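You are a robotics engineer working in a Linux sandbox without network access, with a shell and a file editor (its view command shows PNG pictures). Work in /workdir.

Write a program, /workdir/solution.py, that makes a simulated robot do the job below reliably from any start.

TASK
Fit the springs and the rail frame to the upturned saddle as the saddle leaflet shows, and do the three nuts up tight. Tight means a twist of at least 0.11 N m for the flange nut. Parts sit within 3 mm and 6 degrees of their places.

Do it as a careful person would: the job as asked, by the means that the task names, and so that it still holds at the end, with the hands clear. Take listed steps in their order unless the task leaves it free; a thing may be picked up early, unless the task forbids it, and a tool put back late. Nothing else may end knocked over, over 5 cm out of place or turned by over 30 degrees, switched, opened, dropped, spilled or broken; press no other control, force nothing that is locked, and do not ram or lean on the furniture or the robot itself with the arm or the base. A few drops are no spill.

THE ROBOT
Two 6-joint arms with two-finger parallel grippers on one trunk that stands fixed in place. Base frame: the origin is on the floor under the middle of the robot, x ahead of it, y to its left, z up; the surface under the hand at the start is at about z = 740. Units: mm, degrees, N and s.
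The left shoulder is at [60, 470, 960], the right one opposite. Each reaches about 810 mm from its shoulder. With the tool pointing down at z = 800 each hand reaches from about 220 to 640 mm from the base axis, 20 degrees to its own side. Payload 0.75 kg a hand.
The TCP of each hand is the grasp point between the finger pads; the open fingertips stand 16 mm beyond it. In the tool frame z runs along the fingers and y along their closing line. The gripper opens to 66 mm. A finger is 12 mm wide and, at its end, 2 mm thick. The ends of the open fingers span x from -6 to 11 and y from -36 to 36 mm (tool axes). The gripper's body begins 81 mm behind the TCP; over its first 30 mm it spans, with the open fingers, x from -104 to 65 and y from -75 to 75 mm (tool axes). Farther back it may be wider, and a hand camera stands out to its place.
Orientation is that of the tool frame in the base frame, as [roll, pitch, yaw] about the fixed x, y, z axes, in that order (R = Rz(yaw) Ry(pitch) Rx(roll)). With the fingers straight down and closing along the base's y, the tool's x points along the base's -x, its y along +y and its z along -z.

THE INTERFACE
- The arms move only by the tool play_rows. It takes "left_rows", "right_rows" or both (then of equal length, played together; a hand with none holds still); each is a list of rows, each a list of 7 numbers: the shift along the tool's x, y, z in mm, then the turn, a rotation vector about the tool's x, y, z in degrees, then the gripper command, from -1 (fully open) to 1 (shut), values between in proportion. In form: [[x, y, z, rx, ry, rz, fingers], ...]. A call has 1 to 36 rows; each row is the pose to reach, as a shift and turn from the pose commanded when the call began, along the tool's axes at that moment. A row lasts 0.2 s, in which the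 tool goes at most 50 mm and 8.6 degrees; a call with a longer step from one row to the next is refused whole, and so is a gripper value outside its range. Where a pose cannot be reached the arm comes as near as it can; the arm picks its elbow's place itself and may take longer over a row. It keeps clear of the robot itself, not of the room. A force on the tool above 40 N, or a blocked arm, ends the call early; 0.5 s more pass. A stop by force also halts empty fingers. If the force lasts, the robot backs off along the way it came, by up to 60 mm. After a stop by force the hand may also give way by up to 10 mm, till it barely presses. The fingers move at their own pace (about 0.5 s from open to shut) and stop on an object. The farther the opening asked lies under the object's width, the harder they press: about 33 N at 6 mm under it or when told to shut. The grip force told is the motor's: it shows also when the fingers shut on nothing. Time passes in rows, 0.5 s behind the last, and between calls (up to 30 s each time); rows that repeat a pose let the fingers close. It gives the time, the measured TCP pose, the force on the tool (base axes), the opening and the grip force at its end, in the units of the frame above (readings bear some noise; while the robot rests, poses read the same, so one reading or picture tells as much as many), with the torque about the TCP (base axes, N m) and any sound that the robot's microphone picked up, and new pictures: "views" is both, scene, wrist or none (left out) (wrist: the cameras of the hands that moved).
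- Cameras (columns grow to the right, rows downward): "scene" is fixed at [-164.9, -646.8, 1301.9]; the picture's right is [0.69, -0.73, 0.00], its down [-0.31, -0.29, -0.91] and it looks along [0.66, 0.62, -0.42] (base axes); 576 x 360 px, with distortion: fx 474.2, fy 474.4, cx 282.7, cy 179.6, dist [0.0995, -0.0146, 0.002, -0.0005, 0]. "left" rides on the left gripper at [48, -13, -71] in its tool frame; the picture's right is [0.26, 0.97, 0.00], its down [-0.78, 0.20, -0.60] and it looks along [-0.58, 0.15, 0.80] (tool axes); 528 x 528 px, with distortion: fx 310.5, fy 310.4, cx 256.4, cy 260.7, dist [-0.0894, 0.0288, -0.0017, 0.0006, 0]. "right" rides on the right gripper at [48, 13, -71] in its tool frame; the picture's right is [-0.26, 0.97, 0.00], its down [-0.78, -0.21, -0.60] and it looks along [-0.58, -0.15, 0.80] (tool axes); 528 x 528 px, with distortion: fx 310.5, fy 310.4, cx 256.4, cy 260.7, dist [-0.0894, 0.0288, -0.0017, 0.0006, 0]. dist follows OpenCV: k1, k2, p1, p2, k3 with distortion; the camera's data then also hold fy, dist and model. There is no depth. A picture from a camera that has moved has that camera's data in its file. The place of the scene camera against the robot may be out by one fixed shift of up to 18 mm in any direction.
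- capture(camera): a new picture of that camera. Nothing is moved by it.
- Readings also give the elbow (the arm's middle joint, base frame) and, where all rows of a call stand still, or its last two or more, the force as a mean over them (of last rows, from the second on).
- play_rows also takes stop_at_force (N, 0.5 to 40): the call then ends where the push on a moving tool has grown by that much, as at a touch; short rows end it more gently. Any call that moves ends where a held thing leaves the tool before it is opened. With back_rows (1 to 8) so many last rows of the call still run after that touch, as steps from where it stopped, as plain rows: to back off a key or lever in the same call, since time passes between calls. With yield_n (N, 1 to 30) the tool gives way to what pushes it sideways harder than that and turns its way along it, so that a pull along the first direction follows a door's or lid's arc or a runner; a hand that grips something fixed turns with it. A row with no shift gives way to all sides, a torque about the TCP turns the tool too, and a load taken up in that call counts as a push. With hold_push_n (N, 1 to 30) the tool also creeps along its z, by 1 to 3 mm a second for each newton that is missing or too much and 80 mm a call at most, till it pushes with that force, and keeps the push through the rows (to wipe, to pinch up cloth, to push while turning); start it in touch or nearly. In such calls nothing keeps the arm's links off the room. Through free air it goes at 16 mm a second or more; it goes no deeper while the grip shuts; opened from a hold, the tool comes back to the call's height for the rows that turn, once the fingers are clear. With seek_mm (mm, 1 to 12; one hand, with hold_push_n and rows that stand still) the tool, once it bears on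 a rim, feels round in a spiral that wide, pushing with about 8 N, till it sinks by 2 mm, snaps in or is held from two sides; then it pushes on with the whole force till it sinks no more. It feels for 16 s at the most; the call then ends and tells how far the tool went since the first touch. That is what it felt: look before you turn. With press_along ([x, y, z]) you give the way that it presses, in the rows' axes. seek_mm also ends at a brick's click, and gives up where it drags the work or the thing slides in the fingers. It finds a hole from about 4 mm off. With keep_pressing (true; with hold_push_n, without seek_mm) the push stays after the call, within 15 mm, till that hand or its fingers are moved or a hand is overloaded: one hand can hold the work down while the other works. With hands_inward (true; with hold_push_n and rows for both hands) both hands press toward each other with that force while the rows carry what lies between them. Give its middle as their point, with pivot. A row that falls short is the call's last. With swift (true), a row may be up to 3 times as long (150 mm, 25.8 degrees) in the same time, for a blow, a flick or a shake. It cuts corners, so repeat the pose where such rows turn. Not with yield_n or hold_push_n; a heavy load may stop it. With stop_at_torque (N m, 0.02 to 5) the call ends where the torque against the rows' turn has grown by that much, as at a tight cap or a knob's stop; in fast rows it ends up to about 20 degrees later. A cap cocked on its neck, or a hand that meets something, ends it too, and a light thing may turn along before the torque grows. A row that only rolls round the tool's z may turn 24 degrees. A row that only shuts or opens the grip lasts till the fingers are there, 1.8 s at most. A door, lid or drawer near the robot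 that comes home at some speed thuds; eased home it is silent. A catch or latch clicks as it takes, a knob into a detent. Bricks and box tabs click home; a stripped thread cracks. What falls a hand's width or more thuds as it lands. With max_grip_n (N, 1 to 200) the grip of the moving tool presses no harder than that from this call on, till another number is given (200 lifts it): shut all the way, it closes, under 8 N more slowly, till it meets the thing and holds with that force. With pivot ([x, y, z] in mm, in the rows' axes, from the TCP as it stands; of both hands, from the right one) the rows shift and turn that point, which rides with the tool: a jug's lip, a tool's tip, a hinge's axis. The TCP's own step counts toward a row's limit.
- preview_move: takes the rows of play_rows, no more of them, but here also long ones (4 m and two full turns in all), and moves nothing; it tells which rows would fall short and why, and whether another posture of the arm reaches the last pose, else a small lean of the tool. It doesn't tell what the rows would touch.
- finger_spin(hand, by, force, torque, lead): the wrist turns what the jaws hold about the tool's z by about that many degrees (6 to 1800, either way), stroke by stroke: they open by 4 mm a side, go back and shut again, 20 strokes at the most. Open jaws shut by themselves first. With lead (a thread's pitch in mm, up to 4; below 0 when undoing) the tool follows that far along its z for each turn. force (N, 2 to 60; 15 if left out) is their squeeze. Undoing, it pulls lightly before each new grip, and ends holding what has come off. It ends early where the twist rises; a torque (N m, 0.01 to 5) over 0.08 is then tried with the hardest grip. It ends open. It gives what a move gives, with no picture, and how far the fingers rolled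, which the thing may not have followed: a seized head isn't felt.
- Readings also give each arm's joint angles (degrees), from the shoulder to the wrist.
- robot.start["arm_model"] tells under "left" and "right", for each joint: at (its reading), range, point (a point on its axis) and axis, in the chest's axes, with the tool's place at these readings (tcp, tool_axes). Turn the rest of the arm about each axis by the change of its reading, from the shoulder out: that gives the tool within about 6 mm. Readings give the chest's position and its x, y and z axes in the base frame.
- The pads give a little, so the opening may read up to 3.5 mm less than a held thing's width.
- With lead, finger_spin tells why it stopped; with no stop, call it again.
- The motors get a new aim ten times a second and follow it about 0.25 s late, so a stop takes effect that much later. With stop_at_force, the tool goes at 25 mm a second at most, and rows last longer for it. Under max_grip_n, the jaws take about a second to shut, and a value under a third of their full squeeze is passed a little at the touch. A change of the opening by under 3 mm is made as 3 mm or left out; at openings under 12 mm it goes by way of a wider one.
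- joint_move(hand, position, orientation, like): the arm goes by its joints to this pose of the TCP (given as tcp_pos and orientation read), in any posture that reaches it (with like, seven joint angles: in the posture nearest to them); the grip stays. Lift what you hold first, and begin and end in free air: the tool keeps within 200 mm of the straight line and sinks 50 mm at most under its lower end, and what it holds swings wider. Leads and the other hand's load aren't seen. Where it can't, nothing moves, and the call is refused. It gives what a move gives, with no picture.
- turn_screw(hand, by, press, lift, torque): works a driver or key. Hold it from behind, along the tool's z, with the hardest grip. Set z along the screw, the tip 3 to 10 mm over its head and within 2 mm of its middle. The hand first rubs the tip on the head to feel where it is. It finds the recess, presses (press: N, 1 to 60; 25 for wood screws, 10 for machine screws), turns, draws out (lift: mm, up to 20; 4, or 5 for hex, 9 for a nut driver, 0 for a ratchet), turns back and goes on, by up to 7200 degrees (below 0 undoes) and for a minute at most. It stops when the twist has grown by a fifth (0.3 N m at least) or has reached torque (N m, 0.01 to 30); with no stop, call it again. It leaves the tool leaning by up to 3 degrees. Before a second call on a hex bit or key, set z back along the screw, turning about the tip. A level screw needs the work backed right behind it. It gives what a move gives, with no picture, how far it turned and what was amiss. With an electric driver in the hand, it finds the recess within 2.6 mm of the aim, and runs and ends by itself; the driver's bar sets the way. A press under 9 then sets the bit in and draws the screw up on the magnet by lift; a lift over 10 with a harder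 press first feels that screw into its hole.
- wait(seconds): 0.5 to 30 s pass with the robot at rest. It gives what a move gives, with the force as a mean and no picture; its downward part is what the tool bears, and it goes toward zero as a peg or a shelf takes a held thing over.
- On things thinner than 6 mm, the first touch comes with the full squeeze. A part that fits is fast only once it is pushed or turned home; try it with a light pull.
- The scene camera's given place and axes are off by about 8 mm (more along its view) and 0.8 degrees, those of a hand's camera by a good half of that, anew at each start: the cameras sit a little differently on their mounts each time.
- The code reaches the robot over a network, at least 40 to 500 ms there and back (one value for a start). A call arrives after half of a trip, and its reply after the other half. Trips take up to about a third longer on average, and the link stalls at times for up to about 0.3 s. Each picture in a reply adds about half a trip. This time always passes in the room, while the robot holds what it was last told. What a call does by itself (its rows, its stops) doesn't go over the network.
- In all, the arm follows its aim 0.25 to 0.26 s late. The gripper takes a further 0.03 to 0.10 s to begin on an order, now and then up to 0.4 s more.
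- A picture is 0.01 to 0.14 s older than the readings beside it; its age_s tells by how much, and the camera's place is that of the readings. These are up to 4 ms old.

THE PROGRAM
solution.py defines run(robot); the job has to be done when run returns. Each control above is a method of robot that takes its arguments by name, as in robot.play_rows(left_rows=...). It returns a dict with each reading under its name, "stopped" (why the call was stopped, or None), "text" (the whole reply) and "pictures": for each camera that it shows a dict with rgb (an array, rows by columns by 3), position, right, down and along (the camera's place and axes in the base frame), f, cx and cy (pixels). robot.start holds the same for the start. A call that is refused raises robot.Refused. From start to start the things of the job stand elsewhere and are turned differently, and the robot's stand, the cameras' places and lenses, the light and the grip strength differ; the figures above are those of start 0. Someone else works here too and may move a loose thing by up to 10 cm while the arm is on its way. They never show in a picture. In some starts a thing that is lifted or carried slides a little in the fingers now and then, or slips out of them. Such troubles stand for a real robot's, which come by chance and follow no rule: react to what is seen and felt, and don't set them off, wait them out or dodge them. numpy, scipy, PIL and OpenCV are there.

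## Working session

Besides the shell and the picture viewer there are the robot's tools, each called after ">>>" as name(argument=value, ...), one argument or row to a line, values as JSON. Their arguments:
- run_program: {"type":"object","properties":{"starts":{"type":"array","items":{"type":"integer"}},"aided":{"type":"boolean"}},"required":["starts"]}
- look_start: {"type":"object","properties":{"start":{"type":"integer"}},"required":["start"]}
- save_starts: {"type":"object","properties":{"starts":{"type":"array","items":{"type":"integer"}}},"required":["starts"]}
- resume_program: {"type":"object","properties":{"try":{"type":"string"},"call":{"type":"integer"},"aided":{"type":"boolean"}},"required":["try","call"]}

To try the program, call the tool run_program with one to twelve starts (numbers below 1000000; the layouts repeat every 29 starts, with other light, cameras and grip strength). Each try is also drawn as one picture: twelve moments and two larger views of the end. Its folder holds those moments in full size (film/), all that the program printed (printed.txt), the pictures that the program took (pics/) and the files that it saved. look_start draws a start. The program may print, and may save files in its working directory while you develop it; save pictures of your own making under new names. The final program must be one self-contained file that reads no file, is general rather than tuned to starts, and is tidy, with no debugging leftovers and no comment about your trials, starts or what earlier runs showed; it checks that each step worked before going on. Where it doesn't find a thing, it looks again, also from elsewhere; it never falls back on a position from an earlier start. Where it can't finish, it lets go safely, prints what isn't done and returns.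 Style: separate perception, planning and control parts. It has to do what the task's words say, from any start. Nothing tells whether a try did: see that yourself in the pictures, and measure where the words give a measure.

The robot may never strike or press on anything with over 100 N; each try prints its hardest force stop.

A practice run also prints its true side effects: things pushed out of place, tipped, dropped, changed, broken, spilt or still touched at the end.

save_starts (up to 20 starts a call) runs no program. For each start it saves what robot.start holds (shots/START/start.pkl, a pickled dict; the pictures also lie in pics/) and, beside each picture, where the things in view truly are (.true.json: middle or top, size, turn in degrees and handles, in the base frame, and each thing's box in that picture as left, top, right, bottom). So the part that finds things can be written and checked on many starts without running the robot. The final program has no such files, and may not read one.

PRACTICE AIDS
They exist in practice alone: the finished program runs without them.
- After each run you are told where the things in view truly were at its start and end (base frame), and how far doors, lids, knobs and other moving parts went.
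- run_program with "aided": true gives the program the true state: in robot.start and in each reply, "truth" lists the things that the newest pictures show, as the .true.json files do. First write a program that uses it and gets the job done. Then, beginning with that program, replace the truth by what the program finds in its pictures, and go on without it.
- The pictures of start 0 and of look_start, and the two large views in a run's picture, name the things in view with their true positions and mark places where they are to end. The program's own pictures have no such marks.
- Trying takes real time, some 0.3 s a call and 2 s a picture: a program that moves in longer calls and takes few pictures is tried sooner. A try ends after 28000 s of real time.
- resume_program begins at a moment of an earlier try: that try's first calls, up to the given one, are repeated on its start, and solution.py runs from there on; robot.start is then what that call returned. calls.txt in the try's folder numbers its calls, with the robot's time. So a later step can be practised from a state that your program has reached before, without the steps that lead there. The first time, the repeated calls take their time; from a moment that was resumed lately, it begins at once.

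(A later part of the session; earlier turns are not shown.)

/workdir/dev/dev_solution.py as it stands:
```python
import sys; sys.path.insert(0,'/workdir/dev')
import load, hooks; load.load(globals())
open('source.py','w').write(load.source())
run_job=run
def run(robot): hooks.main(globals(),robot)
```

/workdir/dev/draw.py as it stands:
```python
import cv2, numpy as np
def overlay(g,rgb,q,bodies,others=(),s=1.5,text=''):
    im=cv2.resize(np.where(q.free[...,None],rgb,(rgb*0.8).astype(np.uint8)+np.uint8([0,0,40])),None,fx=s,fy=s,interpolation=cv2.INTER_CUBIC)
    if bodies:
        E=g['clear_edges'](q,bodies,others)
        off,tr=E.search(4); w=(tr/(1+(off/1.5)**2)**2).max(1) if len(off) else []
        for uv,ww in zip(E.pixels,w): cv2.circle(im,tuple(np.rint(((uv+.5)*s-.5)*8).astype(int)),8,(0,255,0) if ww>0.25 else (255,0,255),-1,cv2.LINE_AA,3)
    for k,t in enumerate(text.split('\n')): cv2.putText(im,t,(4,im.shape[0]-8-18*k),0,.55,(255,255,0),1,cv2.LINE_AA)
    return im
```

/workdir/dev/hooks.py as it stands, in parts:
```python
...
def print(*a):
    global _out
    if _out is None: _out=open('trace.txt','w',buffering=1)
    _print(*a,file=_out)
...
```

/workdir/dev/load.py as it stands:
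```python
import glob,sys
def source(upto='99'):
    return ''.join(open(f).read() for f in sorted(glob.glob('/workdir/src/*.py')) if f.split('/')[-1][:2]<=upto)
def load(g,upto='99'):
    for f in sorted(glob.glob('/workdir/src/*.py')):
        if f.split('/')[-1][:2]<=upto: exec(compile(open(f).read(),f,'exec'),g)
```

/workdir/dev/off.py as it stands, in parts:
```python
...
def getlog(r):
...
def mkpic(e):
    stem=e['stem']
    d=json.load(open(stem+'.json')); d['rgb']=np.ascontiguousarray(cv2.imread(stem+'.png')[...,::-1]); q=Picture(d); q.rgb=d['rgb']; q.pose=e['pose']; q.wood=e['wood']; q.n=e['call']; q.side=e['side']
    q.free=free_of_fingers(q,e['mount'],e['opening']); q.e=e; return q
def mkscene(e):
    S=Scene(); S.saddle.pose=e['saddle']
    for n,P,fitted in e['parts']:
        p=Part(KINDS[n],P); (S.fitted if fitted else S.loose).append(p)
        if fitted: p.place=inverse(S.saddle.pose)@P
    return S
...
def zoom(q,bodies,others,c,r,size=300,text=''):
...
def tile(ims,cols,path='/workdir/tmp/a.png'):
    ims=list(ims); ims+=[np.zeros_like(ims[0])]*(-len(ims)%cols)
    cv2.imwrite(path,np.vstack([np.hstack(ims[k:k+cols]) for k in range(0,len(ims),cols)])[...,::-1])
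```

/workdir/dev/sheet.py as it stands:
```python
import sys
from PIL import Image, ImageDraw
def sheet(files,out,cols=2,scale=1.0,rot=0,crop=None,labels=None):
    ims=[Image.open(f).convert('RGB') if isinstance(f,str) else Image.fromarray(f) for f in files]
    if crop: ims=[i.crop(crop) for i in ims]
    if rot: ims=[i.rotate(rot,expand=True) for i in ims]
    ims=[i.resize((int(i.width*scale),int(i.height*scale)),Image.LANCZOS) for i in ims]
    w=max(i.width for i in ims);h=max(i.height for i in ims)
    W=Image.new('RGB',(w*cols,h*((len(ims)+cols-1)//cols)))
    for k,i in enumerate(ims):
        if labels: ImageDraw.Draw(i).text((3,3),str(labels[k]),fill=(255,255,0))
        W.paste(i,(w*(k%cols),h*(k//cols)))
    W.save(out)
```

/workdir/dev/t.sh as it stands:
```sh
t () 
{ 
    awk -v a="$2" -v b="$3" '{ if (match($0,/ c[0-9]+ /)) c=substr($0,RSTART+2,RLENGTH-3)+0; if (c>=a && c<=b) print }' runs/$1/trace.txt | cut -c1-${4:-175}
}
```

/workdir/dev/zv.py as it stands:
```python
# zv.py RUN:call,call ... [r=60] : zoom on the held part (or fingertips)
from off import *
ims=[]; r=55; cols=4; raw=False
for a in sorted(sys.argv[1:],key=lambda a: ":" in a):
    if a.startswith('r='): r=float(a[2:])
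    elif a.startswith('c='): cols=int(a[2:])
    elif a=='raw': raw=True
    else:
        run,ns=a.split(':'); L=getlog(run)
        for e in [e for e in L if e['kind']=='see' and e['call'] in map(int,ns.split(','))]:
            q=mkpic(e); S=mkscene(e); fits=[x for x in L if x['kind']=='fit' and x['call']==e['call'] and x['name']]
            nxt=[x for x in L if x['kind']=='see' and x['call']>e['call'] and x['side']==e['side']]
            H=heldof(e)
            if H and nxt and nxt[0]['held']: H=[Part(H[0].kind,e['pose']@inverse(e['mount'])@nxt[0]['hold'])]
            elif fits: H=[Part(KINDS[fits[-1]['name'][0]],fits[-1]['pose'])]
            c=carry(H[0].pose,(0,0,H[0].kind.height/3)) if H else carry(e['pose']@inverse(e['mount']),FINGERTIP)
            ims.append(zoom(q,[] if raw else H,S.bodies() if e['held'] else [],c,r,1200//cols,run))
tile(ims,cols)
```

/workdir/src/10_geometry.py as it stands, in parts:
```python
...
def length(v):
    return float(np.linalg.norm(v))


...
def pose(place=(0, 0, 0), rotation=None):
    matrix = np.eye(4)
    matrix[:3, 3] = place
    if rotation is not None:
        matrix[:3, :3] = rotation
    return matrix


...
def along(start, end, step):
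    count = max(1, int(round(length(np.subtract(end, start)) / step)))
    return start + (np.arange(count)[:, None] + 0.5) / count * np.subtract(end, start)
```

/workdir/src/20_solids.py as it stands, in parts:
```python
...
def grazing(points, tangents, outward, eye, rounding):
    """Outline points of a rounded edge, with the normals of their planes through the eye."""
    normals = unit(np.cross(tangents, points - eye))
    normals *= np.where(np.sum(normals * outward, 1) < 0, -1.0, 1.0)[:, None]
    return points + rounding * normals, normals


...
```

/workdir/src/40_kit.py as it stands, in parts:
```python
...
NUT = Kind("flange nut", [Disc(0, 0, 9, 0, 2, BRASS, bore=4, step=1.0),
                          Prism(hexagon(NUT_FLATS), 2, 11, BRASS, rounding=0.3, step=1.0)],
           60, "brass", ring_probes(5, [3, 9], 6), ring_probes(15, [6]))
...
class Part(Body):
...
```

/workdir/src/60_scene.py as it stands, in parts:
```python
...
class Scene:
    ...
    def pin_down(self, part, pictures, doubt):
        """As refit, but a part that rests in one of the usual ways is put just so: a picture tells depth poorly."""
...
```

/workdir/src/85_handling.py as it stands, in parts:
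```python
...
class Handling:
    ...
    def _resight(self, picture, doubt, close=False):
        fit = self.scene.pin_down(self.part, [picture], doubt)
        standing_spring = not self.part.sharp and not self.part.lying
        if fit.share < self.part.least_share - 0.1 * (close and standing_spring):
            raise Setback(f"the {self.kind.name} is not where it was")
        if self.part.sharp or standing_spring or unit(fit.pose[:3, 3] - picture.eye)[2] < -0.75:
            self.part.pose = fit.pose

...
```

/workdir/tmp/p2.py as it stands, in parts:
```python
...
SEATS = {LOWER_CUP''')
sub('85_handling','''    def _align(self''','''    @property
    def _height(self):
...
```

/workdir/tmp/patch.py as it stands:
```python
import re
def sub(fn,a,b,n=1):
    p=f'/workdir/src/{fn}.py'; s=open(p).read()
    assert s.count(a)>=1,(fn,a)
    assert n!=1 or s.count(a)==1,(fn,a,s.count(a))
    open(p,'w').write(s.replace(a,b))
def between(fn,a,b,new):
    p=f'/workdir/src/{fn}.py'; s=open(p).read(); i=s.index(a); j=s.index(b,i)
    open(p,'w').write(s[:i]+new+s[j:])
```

```bash
cd /workdir && for k in 206 207 209 210 211 212; do echo == $k; grep -E "^PLAN|SAY|SIGHTED fl.*near" runs/032_start$k/trace.txt | cut -c1-170 | tail -n +3; done; source dev/t.sh; t 032_start206 96 98 170;  t 032_start210 77 79 170
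```

```text
== 206
SAY c29 t110 rt153 cost 4.212525806470927
SAY c29 t110 rt153 TURNED OVER
  SIGHTED flange nut near 2 f[76 -301 14]t0:0.63
  SIGHTED flange nut near 1 f[10 -323 8]t94:0.72
PLAN flange nut right cost 0.0+0.0 pitch 5->5 yaw 28->60 from [75.3 -239.3 8.0] to [-108.0 -68.0 0.0]
PLAN flange nut left cost 0.0+0.0 pitch 5->5 yaw -61->-30 from [-109.4 -70.3 0.0] to [34.4 80.4 104.9]
PLAN flange nut right cost 0.0+0.0 pitch 0->0 yaw 30->60 from [75.6 -301.4 8.0] to [-108.0 -68.0 0.0]
PLAN flange nut left cost 0.0+0.0 pitch 5->5 yaw -61->-45 from [-106.3 -66.9 0.0] to [-85.4 79.9 104.9]
PLAN flange nut right cost 1.9+2.1 pitch 40->51 yaw -115->59 from [12.4 -317.5 8.7] to [107.1 -119.2 10.6]
SAY c98 t311 rt393 Setback: the flange nut is not where it was.
  SIGHTED flange nut near 1 f[10 -322 8]t96:0.60
PLAN flange nut right cost 3.9+2.1 pitch 42->51 yaw -114->59 from [12.2 -317.3 8.8] to [107.1 -119.2 10.6]
SAY c116 t385 rt463 Setback: the flange nut is not where it was.
  SIGHTED flange nut near 1 f[11 -322 8]t96:0.70
PLAN flange nut right cost 5.9+2.1 pitch 41->51 yaw -113->59 from [12.3 -317.2 8.7] to [107.1 -119.2 10.6]
SAY c135 t462 rt532 Setback: the flange nut is not where it was.
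  SIGHTED flange nut near 1 f[10 -322 8]t96:0.60
PLAN flange nut right cost 9.0+2.1 pitch 41->51 yaw -106->59 from [12.2 -317.1 8.4] to [107.1 -119.2 10.6]
SAY c153 t535 rt598 Setback: the flange nut is not where it was.
  SIGHTED flange nut near 1 f[11 -322 8]t95:0.72
PLAN flange nut right cost 11.0+2.1 pitch 41->51 yaw -106->59 from [12.3 -317.1 8.3] to [107.1 -119.2 10.6]
SAY c171 t611 rt666 Setback: the flange nut is not where it was.
  SIGHTED flange nut near 1 f[11 -322 7]t100:0.65
PLAN flange nut right cost 2.7+1.8 pitch 15->5 yaw -108->-30 from [12.4 -316.8 8.2] to [-124.8 -320.2 9.0]
  SIGHTED flange nut near 1 f[-120 -325 8]t101:0.59
PLAN flange nut right cost 1.6+2.4 pitch 36->54 yaw -32->9 from [-124.8 -322.2 9.2] to [-121.0 -17.6 10.6]
  SIGHTED flange nut near 1 f[-119 -19 7]t1:0.79 f[-122 -19 7]t97:0.47 f[-118 -34 8]t98:0.09
PLAN flange nut right cost 0.2+0.1 pitch 10->10 yaw 31->45 from [-119.3 -18.9 1.8] to [-25.9 -89.6 74.7]
SAY c231 t800 rt880 left []
== 207
SAY c28 t102 rt128 cost 4.363253444237266
SAY c28 t102 rt128 TURNED OVER
  SIGHTED flange nut near 1 f[-94 -308 7]t1:0.66
PLAN flange nut right cost 1.1+0.6 pitch 25->25 yaw -27->45 from [75.4 -177.4 8.0] to [34.7 79.9 104.9]
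PLAN flange nut right cost 0.1+0.1 pitch 5->5 yaw 29->60 from [75.4 -301.4 8.0] to [-85.2 78.9 104.9]
PLAN flange nut right cost 0.1+0.0 pitch 1->0 yaw -4->31 from [-93.6 -308.1 1.9] to [-25.2 -91.5 74.7]
SAY c80 t254 rt328 left []
== 209
PLAN flange nut right cost 2.9+1.6 pitch 50->58 yaw 90->-130 from [75.3 -239.3 8.0] to [3.4 -285.0 46.7]
SAY c32 t110 rt133 cost 4.429464964549273
SAY c32 t110 rt133 TURNED OVER
  SIGHTED flange nut near 2 f[76 -302 14]t0:0.60
  SIGHTED flange nut near 1 f[6 -291 8]t98:0.66
PLAN flange nut right cost 0.9+0.9 pitch 25->25 yaw -31->45 from [75.7 -301.6 8.0] to [34.9 79.6 104.9]
PLAN flange nut right cost 0.1+0.1 pitch 10->10 yaw 31->45 from [75.4 -177.1 8.0] to [-85.5 78.8 104.9]
PLAN flange nut right cost 1.7+2.1 pitch 43->45 yaw -121->66 from [9.1 -286.6 9.1] to [107.4 -0.8 10.6]
  SIGHTED flange nut near 1 f[108 -2 7]t1:0.81 f[108 -4 6]t97:0.40 f[99 -5 11]t95:0.26 f[104 -34 9]t97:0.05
PLAN flange nut right cost 0.8+0.8 pitch 25->25 yaw 43->0 from [107.8 -2.0 1.0] to [-26.0 -91.8 74.7]
SAY c100 t301 rt367 left []
== 210
SAY c25 t77 rt106 cost 3.4536818178451187
SAY c25 t77 rt106 TURNED OVER
  SIGHTED flange nut near 1 f[-110 -106 8]t102:0.64
PLAN flange nut right cost 0.1+0.1 pitch 10->10 yaw 29->45 from [75.4 -239.3 8.0] to [-108.0 -34.0 0.0]
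PLAN flange nut left cost 0.8+0.5 pitch 25->25 yaw -15->-30 from [-109.8 -34.3 0.0] to [34.6 80.4 104.9]
PLAN flange nut right cost 1.3+1.5 pitch 30->30 yaw -32->61 from [75.1 -301.1 8.0] to [-86.2 79.6 104.9]
PLAN flange nut right cost 1.9+2.0 pitch 48->43 yaw -165->53 from [-104.5 -104.9 9.5] to [118.8 -221.7 10.7]
SAY c79 t225 rt293 Setback: the flange nut is not where it was.
  SIGHTED flange nut near 1 f[-110 -105 8]t101:0.70
PLAN flange nut right cost 3.9+2.0 pitch 47->47 yaw -165->49 from [-104.6 -104.6 9.5] to [106.8 -119.2 10.6]
SAY c98 t297 rt360 Setback: the flange nut is not where it was.
  SIGHTED flange nut near 1 f[-110 -105 8]t101:0.69
PLAN flange nut right cost 5.9+2.0 pitch 47->44 yaw -165->53 from [-104.7 -104.5 9.5] to [118.9 -221.6 10.6]
SAY c117 t370 rt432 Setback: the flange nut is not where it was.
  SIGHTED flange nut near 1 f[-110 -106 9]t101:0.69
PLAN flange nut right cost 7.9+2.0 pitch 47->47 yaw -166->49 from [-104.8 -104.8 9.9] to [106.8 -119.2 10.6]
SAY c136 t442 rt501 Setback: the flange nut is not where it was.
  SIGHTED flange nut near 1 f[-110 -106 9]t101:0.67
PLAN flange nut right cost 10.0+2.0 pitch 47->47 yaw -164->49 from [-104.9 -105.1 10.3] to [106.8 -119.2 10.6]
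SAY c155 t515 rt568 Setback: the flange nut is not where it was.
  SIGHTED flange nut near 1 f[-110 -106 9]t101:0.69
PLAN flange nut right cost 11.9+2.0 pitch 47->47 yaw -165->49 from [-104.8 -105.2 10.5] to [106.8 -119.2 10.6]
SAY c174 t587 rt636 Setback: the flange nut is not where it was.
  SIGHTED flange nut near 1 f[-110 -106 9]t102:0.69
PLAN flange nut right cost 2.8+1.7 pitch 19->5 yaw -172->-30 from [-104.8 -105.2 10.5] to [-124.8 -320.2 9.0]
  SIGHTED flange nut near 1 f[-120 -324 9]t96:0.63 f[-127 -320 7]t97:0.37
PLAN flange nut right cost 1.6+2.0 pitch 41->49 yaw -26->51 from [-124.4 -321.7 9.4] to [107.1 -119.2 10.6]
SAY c209 t705 rt769 Setback: the flange nut is not where it was.
  SIGHTED flange nut near 1 f[-120 -324 9]t94:0.65
PLAN flange nut right cost 3.6+2.0 pitch 39->49 yaw -27->51 from [-124.4 -321.7 9.2] to [107.1 -119.2 10.6]
  SIGHTED flange nut near 1 f[109 -121 6]t0:0.59 f[75 -182 13]t179:0.22 f[61 -97 8]t98:0.00 f[101 -165 8]t98:0.02
PLAN flange nut right cost 1.3+0.9 pitch 30->30 yaw 40->16 from [108.6 -120.8 0.0] to [-23.6 -89.3 74.7]
SAY c254 t842 rt920 left []
== 211
SAY c24 t75 rt105 cost 4.120412278990736
SAY c24 t75 rt105 TURNED OVER
  SIGHTED flange nut near 1 f[-6 -257 7]t3:0.78
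PLAN flange nut right cost 0.0+0.0 pitch 0->0 yaw 28->45 from [75.6 -239.3 8.0] to [-108.0 -34.0 0.0]
PLAN flange nut left cost 0.3+0.2 pitch 10->10 yaw -16->-45 from [-105.9 -32.8 0.0] to [34.6 80.0 104.9]
PLAN flange nut right cost 1.0+0.8 pitch 25->25 yaw -26->60 from [75.3 -301.4 8.0] to [-85.3 80.4 104.9]
PLAN flange nut right cost 0.1+0.0 pitch 5->5 yaw 11->46 from [-6.2 -257.4 1.1] to [-24.0 -89.8 74.7]
SAY c93 t249 rt338 left []
== 212
PLAN flange nut right cost 2.8+1.5 pitch 45->53 yaw 89->150 from [75.8 -239.1 8.0] to [-91.3 -325.7 18.8]
SAY c27 t102 rt133 cost 4.310679179869302
SAY c27 t102 rt133 TURNED OVER
  SIGHTED flange nut near 2 f[76 -301 14]t0:0.65
  SIGHTED flange nut near 1 f[-79 -332 6]t0:0.64
PLAN flange nut right cost 1.0+0.7 pitch 25->25 yaw -29->45 from [75.5 -176.9 8.0] to [35.1 79.7 104.9]
PLAN flange nut right cost 0.1+0.1 pitch 5->5 yaw 31->60 from [75.7 -301.5 8.0] to [-85.4 79.6 104.9]
PLAN flange nut right cost 0.1+0.0 pitch 0->0 yaw 15->31 from [-78.6 -332.0 0.0] to [-25.0 -90.9 74.7]
SAY c81 t282 rt362 left []
  l c96 t300 rt382 tip [-84.5 80.1 144.5] err [-0.2 1.1 0.1 0.2 0.3 0.1] q [-44 -56 76 -4 64 -1] F [-4 5 -3] tw -0.03 op 25.2
  see#96 left share 0.81 n 308 d [-0.2 -0.3 -0.2 -0.0 0.0 -0.1] |u| 0.6 sd [0.28 0.32 0.30] saddle [-0.6 -0.1 0.0]
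    fit(find_on_saddle) #96 share 0.64 n 72 d [-0.3 0.3 2.6 0.1 1.1 1.5] at [-85.9 80.2 107.5] tilt [1.7 -0.8]
  ON SADDLE flange nut [-0.3 0.3 2.6 0.1 1.1 1.5]
STEP fit flange nut on the nose stud c96 t300 rt382
  l c97 t305 rt388 tip [-171.2 320.8 243.2] err [1.7 0.4 -0.3 0.1 0.1 0.2] q [-19 -97 107 -3 77 -22] F [2 0 1] tw 0.01 op 25.2
PLAN flange nut right cost 1.9+2.1 pitch 40->51 yaw -115->59 from [12.4 -317.5 8.7] to [107.1 -119.2 10.6]
  r c98 t311 rt393 tip [13.5 -316.9 60.1] err [0.5 -1.5 0.7 -0.4 -0.1 0.0] q [11 -49 95 60 42 75] F [0 -0 -2] tw 0.05 op 65.9
  see#98 right share 0.53 n 186 d [0.9 -0.1 0.8 0.2 -0.0 -0.3] |u| 0.9 sd [0.40 0.47 0.33] saddle [-0.6 -0.1 0.0]
    fit(pin_down) #98 share 0.47 n 101 d [0.2 0.1 -0.3 1.8 -0.8 1.5] at [12.7 -317.4 8.4] tilt [-18.9 -53.7]
SAY c98 t311 rt393 Setback: the flange nut is not where it was.
JOB recover c98 t311 rt393
  r c77 t214 rt281 tip [-86.7 80.2 146.0] err [0.2 0.4 -0.8 -0.0 -0.0 -0.1] q [54 -25 26 5 60 -6] F [8 11 1] tw -0.03 op 25.2
  see#77 right share 0.70 n 457 d [-0.1 0.3 -0.3 -0.0 -0.0 0.0] |u| 0.7 sd [0.29 0.30 0.28] saddle [-0.7 0.8 1.1]
    fit(find_on_saddle) #77 share 0.77 n 66 d [-0.0 0.0 -0.1 0.2 1.1 0.5] at [-87.2 79.6 104.8] tilt [2.0 -0.3]
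  ON SADDLE flange nut [-0.0 0.0 -0.1 0.2 1.1 0.5]
STEP fit flange nut on the nose stud c77 t214 rt281
PLAN flange nut right cost 1.9+2.0 pitch 48->43 yaw -165->53 from [-104.5 -104.9 9.5] to [118.8 -221.7 10.7]
  r c78 t222 rt290 tip [-102.0 -103.7 61.6] err [-0.1 1.3 1.1 0.4 -0.1 -0.2] q [61 -43 90 -72 44 -70] F [1 1 -1] tw -0.04 op 65.6
  see#78 right share 0.75 n 274 d [0.1 -0.3 -0.4 0.2 0.1 -0.0] |u| 1.9 sd [0.32 0.36 0.29] saddle [-0.4 1.1 1.3]
    fit(pin_down) #78 share 0.66 n 73 d [-0.3 1.4 0.5 0.1 -0.2 -0.8] at [-104.8 -103.5 10.0] tilt [-55.5 -6.6]
  r c79 t225 rt292 tip [-102.0 -103.9 24.1] err [0.0 -0.1 0.2 0.3 0.1 -0.0] q [61 -38 89 -76 43 -64] F [-1 -4 0] tw -0.02 op 29.6
  see#79 right share 0.53 n 182 d [-0.0 0.1 0.0 -0.0 -0.0 0.1] |u| 0.5 sd [0.24 0.30 0.24] saddle [-0.4 1.1 1.3]
    fit(pin_down) #79 share 0.43 n 73 d [0.1 0.9 0.0 0.1 -0.4 0.1] at [-104.8 -102.7 10.1] tilt [-55.4 -6.7]
SAY c79 t225 rt293 Setback: the flange nut is not where it was.
JOB recover c79 t225 rt293
```

```bash
cd /workdir && python3 dev/zv.py 032_206:98,116 032_210:78,79 032_210:98,209 032_206:135,153 r=28 c=4
```

```text
(no output)
```

View /workdir/tmp/a.png

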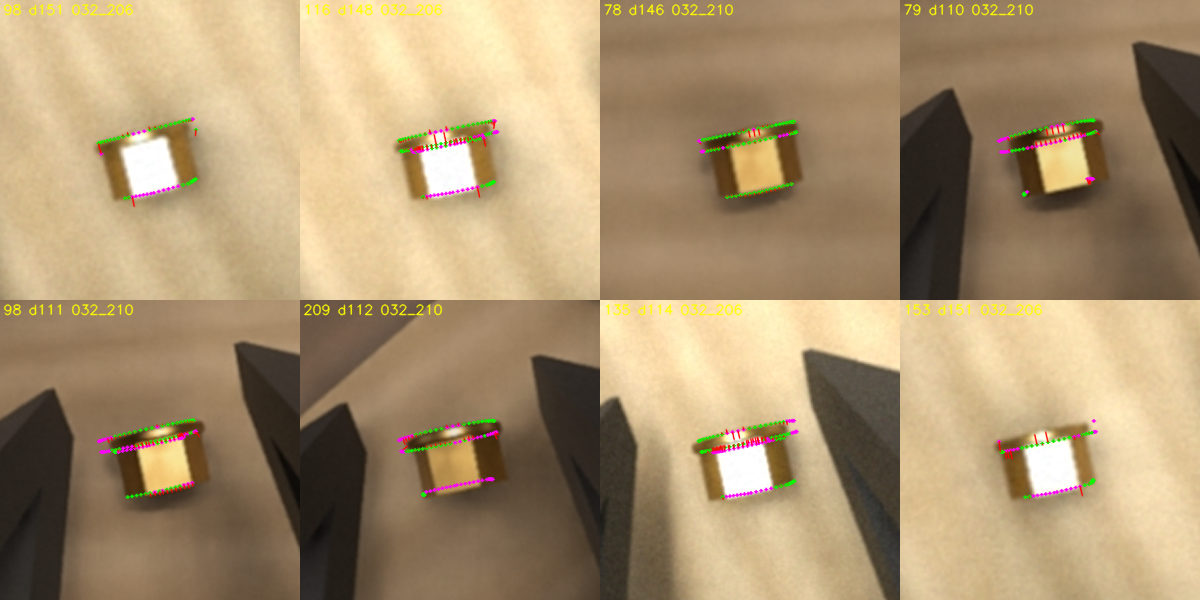

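```bash
cd /workdir && sed -n 1,175p src/20_solids.py
```

```text
# ======================================================================================
# Solids: each gives its outline as seen from an eye, and where rays strike it
# ======================================================================================

DARK, LIGHT, IRON, STEEL, BRASS, COIL = range(6)    # how a solid stands out from what is behind it
WIRE, HOLE, CREASE = range(6, 9)                    # marks on a body: a bright line, a dark spot, any edge


def grazing(points, tangents, outward, eye, rounding):
    """Outline points of a rounded edge, with the normals of their planes through the eye."""
    normals = unit(np.cross(tangents, points - eye))
    normals *= np.where(np.sum(normals * outward, 1) < 0, -1.0, 1.0)[:, None]
    return points + rounding * normals, normals


def wall_outline(base, outward, low, high, eye, rounding):
    """The outline of an upright wall: its far edge where it faces the eye, else its near one."""
    near, far = (high, low) if eye[2] > (low + high) / 2 else (low, high)
    facing = np.sum((eye - base) * outward, 1) > 0
    points = base - rounding * outward
    heights = np.where(facing, far, near)
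    points[:, 2] = heights + rounding * np.sign((low + high) / 2 - heights)
    return (*grazing(points, np.cross(Z_AXIS, outward), outward, eye, rounding), facing)


def slab_span(eye, rays, low, high):
    rise = np.where(np.abs(rays[:, 2]) < 1e-6, 1e-6, rays[:, 2])
    a, b = (low - eye[2]) / rise, (high - eye[2]) / rise
    return np.maximum(np.minimum(a, b), 0.0), np.maximum(a, b)


class Rod:
    def __init__(self, start, end, radius, look, step=2.5):
        self.start, self.end = np.array(start, float), np.array(end, float)
        self.radius, self.look = radius, look
        self.axis, self.span = unit(self.end - self.start), length(self.end - self.start)
        self.line = along(self.start, self.end, step)

    def outline(self, eye):
        side = unit(np.cross(self.axis, self.line - eye))
        normals = np.r_[side, -side]
        return np.r_[self.line, self.line] + self.radius * normals, normals

    def strike(self, eye, rays):
        offset, slant = self.start - eye, rays @ self.axis
        place = (slant * (rays @ offset) - offset @ self.axis) / np.maximum(1 - slant ** 2, 1e-6)
        nearest = offset + np.clip(place, 0, self.span)[:, None] * self.axis
        depth = np.sum(nearest * rays, 1)
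        gap = np.sum(nearest ** 2, 1) - depth ** 2
        return np.where((gap < self.radius ** 2) & (depth > 0), depth, np.inf)

    def surface(self):
        return self.line, np.full(len(self.line), self.radius)


class Disc:
    """An upright cylinder, with or without a bore. edges: which of its edges show well."""

    def __init__(self, x, y, radius, low, high, look, bore=0.0, rounding=0.0, edges=("rim",), step=2.0):
        self.centre, self.radius, self.low, self.high = np.array([x, y, 0.0]), radius, low, high
        self.look, self.bore, self.rounding, self.edges = look, bore, rounding, edges
        self.ring = circle(max(10, int(round(2 * np.pi * radius / step))))
        self.flank = Rod((x, y, low), (x, y, high), radius, look)

    def outline(self, eye):
        pieces = [(np.zeros((0, 3)), np.zeros((0, 3)))]
        if "rim" in self.edges or "top" in self.edges:
            points, normals, facing = wall_outline(self.centre + self.radius * self.ring, self.ring,
                                                   self.low, self.high, eye, self.rounding)
            keep = np.ones_like(facing) if "rim" in self.edges else ~facing
            pieces.append((points[keep], normals[keep]))
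        if "flank" in self.edges and length((eye - self.centre)[:2]) > 2 * self.radius:
            pieces.append(self.flank.outline(eye))
        if "bore" in self.edges:
            ring = circle(16)
            pieces.append(wall_outline(self.centre + self.bore * ring, -ring, self.low, self.high, eye, 0)[:2])
        return tuple(np.concatenate(column) for column in zip(*pieces))

    def strike(self, eye, rays):
        enter, leave = slab_span(eye, rays, self.low, self.high)
        offset, flat = (eye - self.centre)[:2], rays[:, :2]
        speed, lead = np.maximum(np.sum(flat ** 2, 1), 1e-9), flat @ offset

        def radius2(depth):
            return offset @ offset + 2 * lead * depth + speed * depth ** 2

        nearest = np.clip(-lead / speed, enter, np.maximum(leave, enter))
        struck = (leave > enter) & (radius2(nearest) < self.radius ** 2)
        struck &= np.maximum(radius2(enter), radius2(leave)) > self.bore ** 2
        side = (-lead - np.sqrt(np.maximum(lead ** 2 - speed * (offset @ offset - self.radius ** 2), 0))) / speed
        return np.where(struck, np.maximum(enter, side), np.inf)

    def surface(self):
        levels = np.linspace(self.low, self.high, 2 + int((self.high - self.low) / 6))
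        rings = [self.centre + self.radius * self.ring[::2] + z * Z_AXIS for z in levels]
        rings.append(self.centre + self.radius / 2 * self.ring[::3] + self.high * Z_AXIS)
        points = np.concatenate(rings)
        return points, np.zeros(len(points))


class Ring:
    """A round mark on whichever of a body's level faces is turned to the eye. side: 1 its near part, -1 its far part."""

    def __init__(self, x, y, radius, low, high, look, side=0, step=2.0):
        self.centre, self.radius, self.low, self.high = np.array([x, y, 0.0]), radius, low, high
        self.look, self.side = look, side
        self.ring = circle(max(12, int(round(2 * np.pi * radius / step))))

    def outline(self, eye):
        points = self.centre + self.radius * self.ring + (self.high if eye[2] > self.low else self.low) * Z_AXIS
        keep = self.side * np.sum(unit(eye - points) * self.ring, 1) >= 0.05 * abs(self.side)
        return grazing(points[keep], np.cross(Z_AXIS, self.ring[keep]), self.ring[keep], eye, 0)

    def strike(self, eye, rays):
        return np.full(len(rays), np.inf)

    def surface(self):
        return np.zeros((0, 3)), np.zeros(0)


class Prism:
    """An upright prism over a polygon that is given anticlockwise."""

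    def __init__(self, corners, low, high, look, rounding=0.0, edges=("rim",), step=2.5):
        self.corners = np.c_[np.array(corners, float), np.zeros(len(corners))]
        self.low, self.high, self.look, self.rounding, self.edges = low, high, look, rounding, edges
        self.sides = np.roll(self.corners, -1, 0) - self.corners
        lines = [along(a, a + side, step) for a, side in zip(self.corners, self.sides)]
        self.base = np.concatenate(lines)
        self.outward = np.repeat(unit(np.cross(self.sides, Z_AXIS)), [len(line) for line in lines], 0)

    def outline(self, eye):
        points, normals, facing = wall_outline(self.base, self.outward, self.low, self.high, eye, self.rounding)
        keep = np.full(len(points), "rim" in self.edges) | (~facing & ("top" in self.edges))
        return points[keep], normals[keep]

    def covers(self, points):
        above = self.corners[:, 1] > points[:, 1:2]
        run = self.sides[:, 0] / np.where(np.abs(self.sides[:, 1]) < 1e-9, 1e-9, self.sides[:, 1])
        crossing = self.corners[:, 0] + (points[:, 1:2] - self.corners[:, 1]) * run > points[:, :1]
        return np.sum((above != np.roll(above, -1, 1)) & crossing, 1) % 2 == 1

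    def strike(self, eye, rays):
        enter, leave = slab_span(eye, rays, self.low, self.high)
        struck = np.full(len(rays), np.inf)
        for share in (1.0, 0.5, 0.0):
            depth = enter + share * (leave - enter)
            struck = np.where((leave > enter) & self.covers(eye + depth[:, None] * rays), depth, struck)
        return struck

    def surface(self):
        points = np.r_[self.base + self.low * Z_AXIS, self.base + self.high * Z_AXIS]
        return points, np.zeros(len(points))


class Skirt:
    """The saddle's wall, whose top is a round bead along a closed curve."""

    look = DARK

    def __init__(self, half_curve, height, radius, count=200):
        half = np.array(half_curve, float)
        knots = np.r_[half, half[-2::-1] * (-1, 1)]
        steps = np.r_[0, np.cumsum(np.linalg.norm(np.diff(knots, axis=0), axis=1))]
        spline = CubicSpline(steps, knots, bc_type="periodic")
        places = np.arange(count) * steps[-1] / count
        self.line = np.c_[spline(places), np.full(count, height)]
        self.tangents = unit(np.c_[spline(places, 1), np.zeros(count)])
        self.outward = np.cross(self.tangents, Z_AXIS)
        self.height, self.radius = height, radius
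        self.outer = Prism((self.line + radius * self.outward)[::4, :2], 0, height, DARK)
        self.inner = Prism((self.line - radius * self.outward)[::4, :2], 0, height, DARK)

    def outline(self, eye):
        sight = unit(self.line - eye)
```

```bash
cd /workdir && python3 - <<'EOF'
import sys; sys.path.insert(0,'tmp')
from patch import *
sub('20_solids','''        keep = np.full(len(points), "rim" in self.edges) | (~facing & ("top" in self.edges))
        return points[keep], normals[keep]
''','''        keep = np.full(len(points), "rim" in self.edges) | (~facing & ("top" in self.edges))
        pieces = [(points[keep], normals[keep])]
        if "flank" in self.edges and length(eye[:2]) > 2 * abs(eye[2]):
            turned = np.cross(self.sides, eye - self.corners)[:, 2] > 0
            pieces += [grazing(along(corner + self.low * Z_AXIS, corner + self.high * Z_AXIS, 0.5), Z_AXIS, corner, eye, 0)
                       for corner in self.corners[turned != np.roll(turned, 1)]]
        return tuple(np.concatenate(column) for column in zip(*pieces))
''')
sub('40_kit','BRASS, rounding=0.3, step=1.0)]','BRASS, rounding=0.3, edges=("rim", "flank"), step=1.0)]')
EOF
cat > /tmp/v.py <<'EOF'
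import sys; sys.path.insert(0,'/workdir/dev')
from off import *
ims=[]
for r in ('032_206','032_210','032_209'):
    L=getlog(r)
    for x in L:
        if x['kind']=='fit' and x['by']=='pin_down' and x['name']==['flange nut'] and abs(x['start'][2,2])<0.7:
            e=[e for e in L if e['kind']=='see' and e['call']==x['n']][0]; q=mkpic(e); S=mkscene(e)
            p=min(S.loose,key=lambda p:length(p.pose[:3,3]-x['start'][:3,3])); p.pose=x['start']
            ft=S.pin_down(p,[q],4.0 if e['opening']>60 else 1.5)
            print(r,x['n'],'old %.2f new %.2f'%(x['share'],ft.share),ft.count,Part(NUT,ft.pose).middle,Part(NUT,x['pose']).middle)
            ims.append(zoom(q,[Part(NUT,ft.pose)],[],p.middle,22,240))
tile(ims[::2][:15],5)
EOF
python3 /tmp/v.py
```

```text
032_206 98 old 0.47 new 0.49 139 [   9.66 -322.29    9.  ] [  10.83 -322.57    7.8 ]
032_206 116 old 0.47 new 0.49 89 [  11.05 -322.56    8.51] [  10.99 -322.54    8.35]
032_206 134 old 0.51 new 0.50 137 [   9.75 -322.16    8.8 ] [  10.21 -322.17    7.67]
032_206 135 old 0.40 new 0.43 131 [  10.12 -322.08    7.61] [  10.74 -322.17    7.56]
032_206 153 old 0.47 new 0.49 89 [  11.31 -322.37    7.82] [  11.13 -322.36    7.53]
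032_206 170 old 0.52 new 0.49 89 [  11.34 -322.41    7.55] [  11.07 -322.44    7.79]
032_206 171 old 0.43 new 0.47 135 [  11.36 -322.32    7.72] [  11.33 -322.32    7.73]
032_206 189 old 0.65 new 0.53 100 [  10.65 -321.79    8.5 ] [  10.83 -322.03    7.37]
032_206 190 old 0.64 new 0.47 93 [  10.8  -321.99    7.39] [  10.82 -322.      7.38]
032_206 204 old 0.62 new 0.58 115 [-118.93 -323.34    9.89] [-119.21 -323.71    8.62]
032_206 205 old 0.54 new 0.58 115 [-119.01 -323.5     9.16] [-119.09 -323.58    8.76]
032_210 78 old 0.66 new 0.69 117 [-109.93 -105.81    8.73] [-110.16 -104.18    8.84]
032_210 79 old 0.43 new 0.45 124 [-110.12 -103.52    8.96] [-110.07 -103.31    8.85]
032_210 97 old 0.67 new 0.68 117 [-110.12 -105.98    8.92] [-110.38 -103.97    8.88]
032_210 98 old 0.42 new 0.48 106 [-110.21 -103.73    8.85] [-109.95 -103.32    8.73]
032_210 116 old 0.60 new 0.64 117 [-110.13 -105.93    8.97] [-110.16 -105.56    8.95]
032_210 117 old 0.43 new 0.52 141 [-109.82 -105.96    8.55] [-110.19 -103.59    9.  ]
032_210 135 old 0.56 new 0.62 141 [-110.29 -106.03    9.56] [-110.25 -106.03    9.37]
032_210 136 old 0.43 new 0.52 141 [-109.78 -106.      8.79] [-110.13 -103.31    9.21]
032_210 154 old 0.63 new 0.67 109 [-110.13 -106.08    8.92] [-110.3  -105.99    9.82]
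032_210 155 old 0.30 new 0.44 107 [-110.09 -106.07    9.46] [-110.35 -105.88    9.85]
032_210 173 old 0.69 new 0.69 109 [-110.17 -106.11    9.36] [-110.3  -105.87    9.93]
032_210 174 old 0.44 new 0.46 141 [-110.43 -103.6     9.91] [-110.31 -103.44    9.87]
032_210 192 old 0.73 new 0.50 96 [-110.54 -104.89    8.76] [-110.59 -105.01    8.17]
032_210 193 old 0.70 new 0.48 98 [-110.36 -105.95    8.62] [-110.65 -105.02    8.03]
032_210 208 old 0.56 new 0.54 141 [-119.07 -323.52   10.8 ] [-120.04 -324.94    9.75]
032_210 209 old 0.37 new 0.40 123 [-120.29 -324.9     9.72] [-120.27 -324.9     9.74]
032_210 227 old 0.56 new 0.53 141 [-119.17 -323.59   10.04] [-119.74 -324.38    9.18]
032_210 228 old 0.50 new 0.48 141 [-119.15 -323.15    9.83] [-119.72 -323.94    9.31]
032_209 74 old 0.59 new 0.64 141 [   6.92 -291.4     8.14] [   6.47 -291.32    8.61]
032_209 75 old 0.57 new 0.65 116 [   6.89 -291.78    8.73] [   6.42 -291.33    8.51]
```

View /workdir/tmp/a.png

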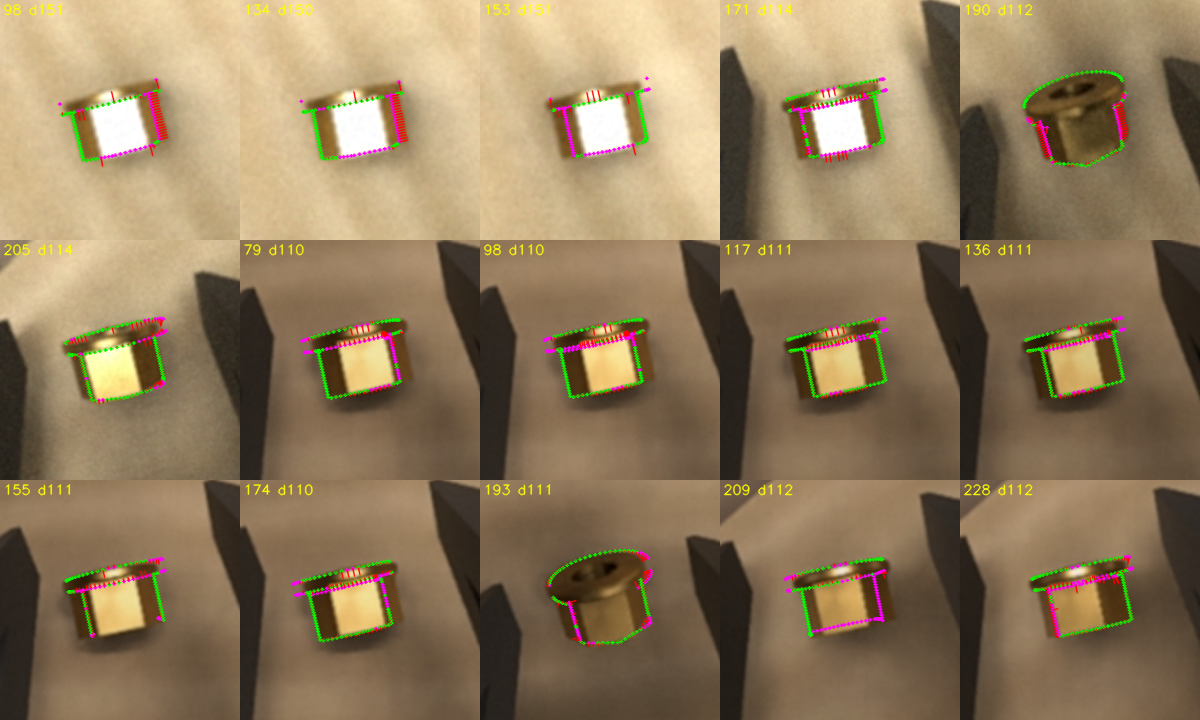

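```bash
cd /workdir && python3 - <<'EOF'
import sys; sys.path.insert(0,'tmp')
from patch import *
between('20_solids','''        pieces = [(points[keep], normals[keep])]
        if "flank" in self.edges and length(eye[:2])''','''
    def covers(self''','''        return points[keep], normals[keep]
''')
sub('40_kit','BRASS, rounding=0.3, edges=("rim", "flank"), step=1.0)]','BRASS, rounding=0.3, step=1.0)]')
sub('85_handling','''        if fit.share < self.part.least_share - 0.1 * (close and standing_spring):
''','''        glinting = 0.2 if self.kind is NUT and self.part.lying else 0.1 * (close and standing_spring)
        if fit.share < self.part.least_share - glinting:
''')
EOF
diff src/20_solids.py old/src_030pre/20_solids.py && echo same; rm -rf old/src_033; cp -r src old/src_033; cp dev/dev_solution.py solution.py; python3 -c "
for k in range(213,262): print(k,k%29,end=' | ')"
```

```text
same
213 10 | 214 11 | 215 12 | 216 13 | 217 14 | 218 15 | 219 16 | 220 17 | 221 18 | 222 19 | 223 20 | 224 21 | 225 22 | 226 23 | 227 24 | 228 25 | 229 26 | 230 27 | 231 28 | 232 0 | 233 1 | 234 2 | 235 3 | 236 4 | 237 5 | 238 6 | 239 7 | 240 8 | 241 9 | 242 10 | 243 11 | 244 12 | 245 13 | 246 14 | 247 15 | 248 16 | 249 17 | 250 18 | 251 19 | 252 20 | 253 21 | 254 22 | 255 23 | 256 24 | 257 25 | 258 26 | 259 27 | 260 28 | 261 0 | 
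```

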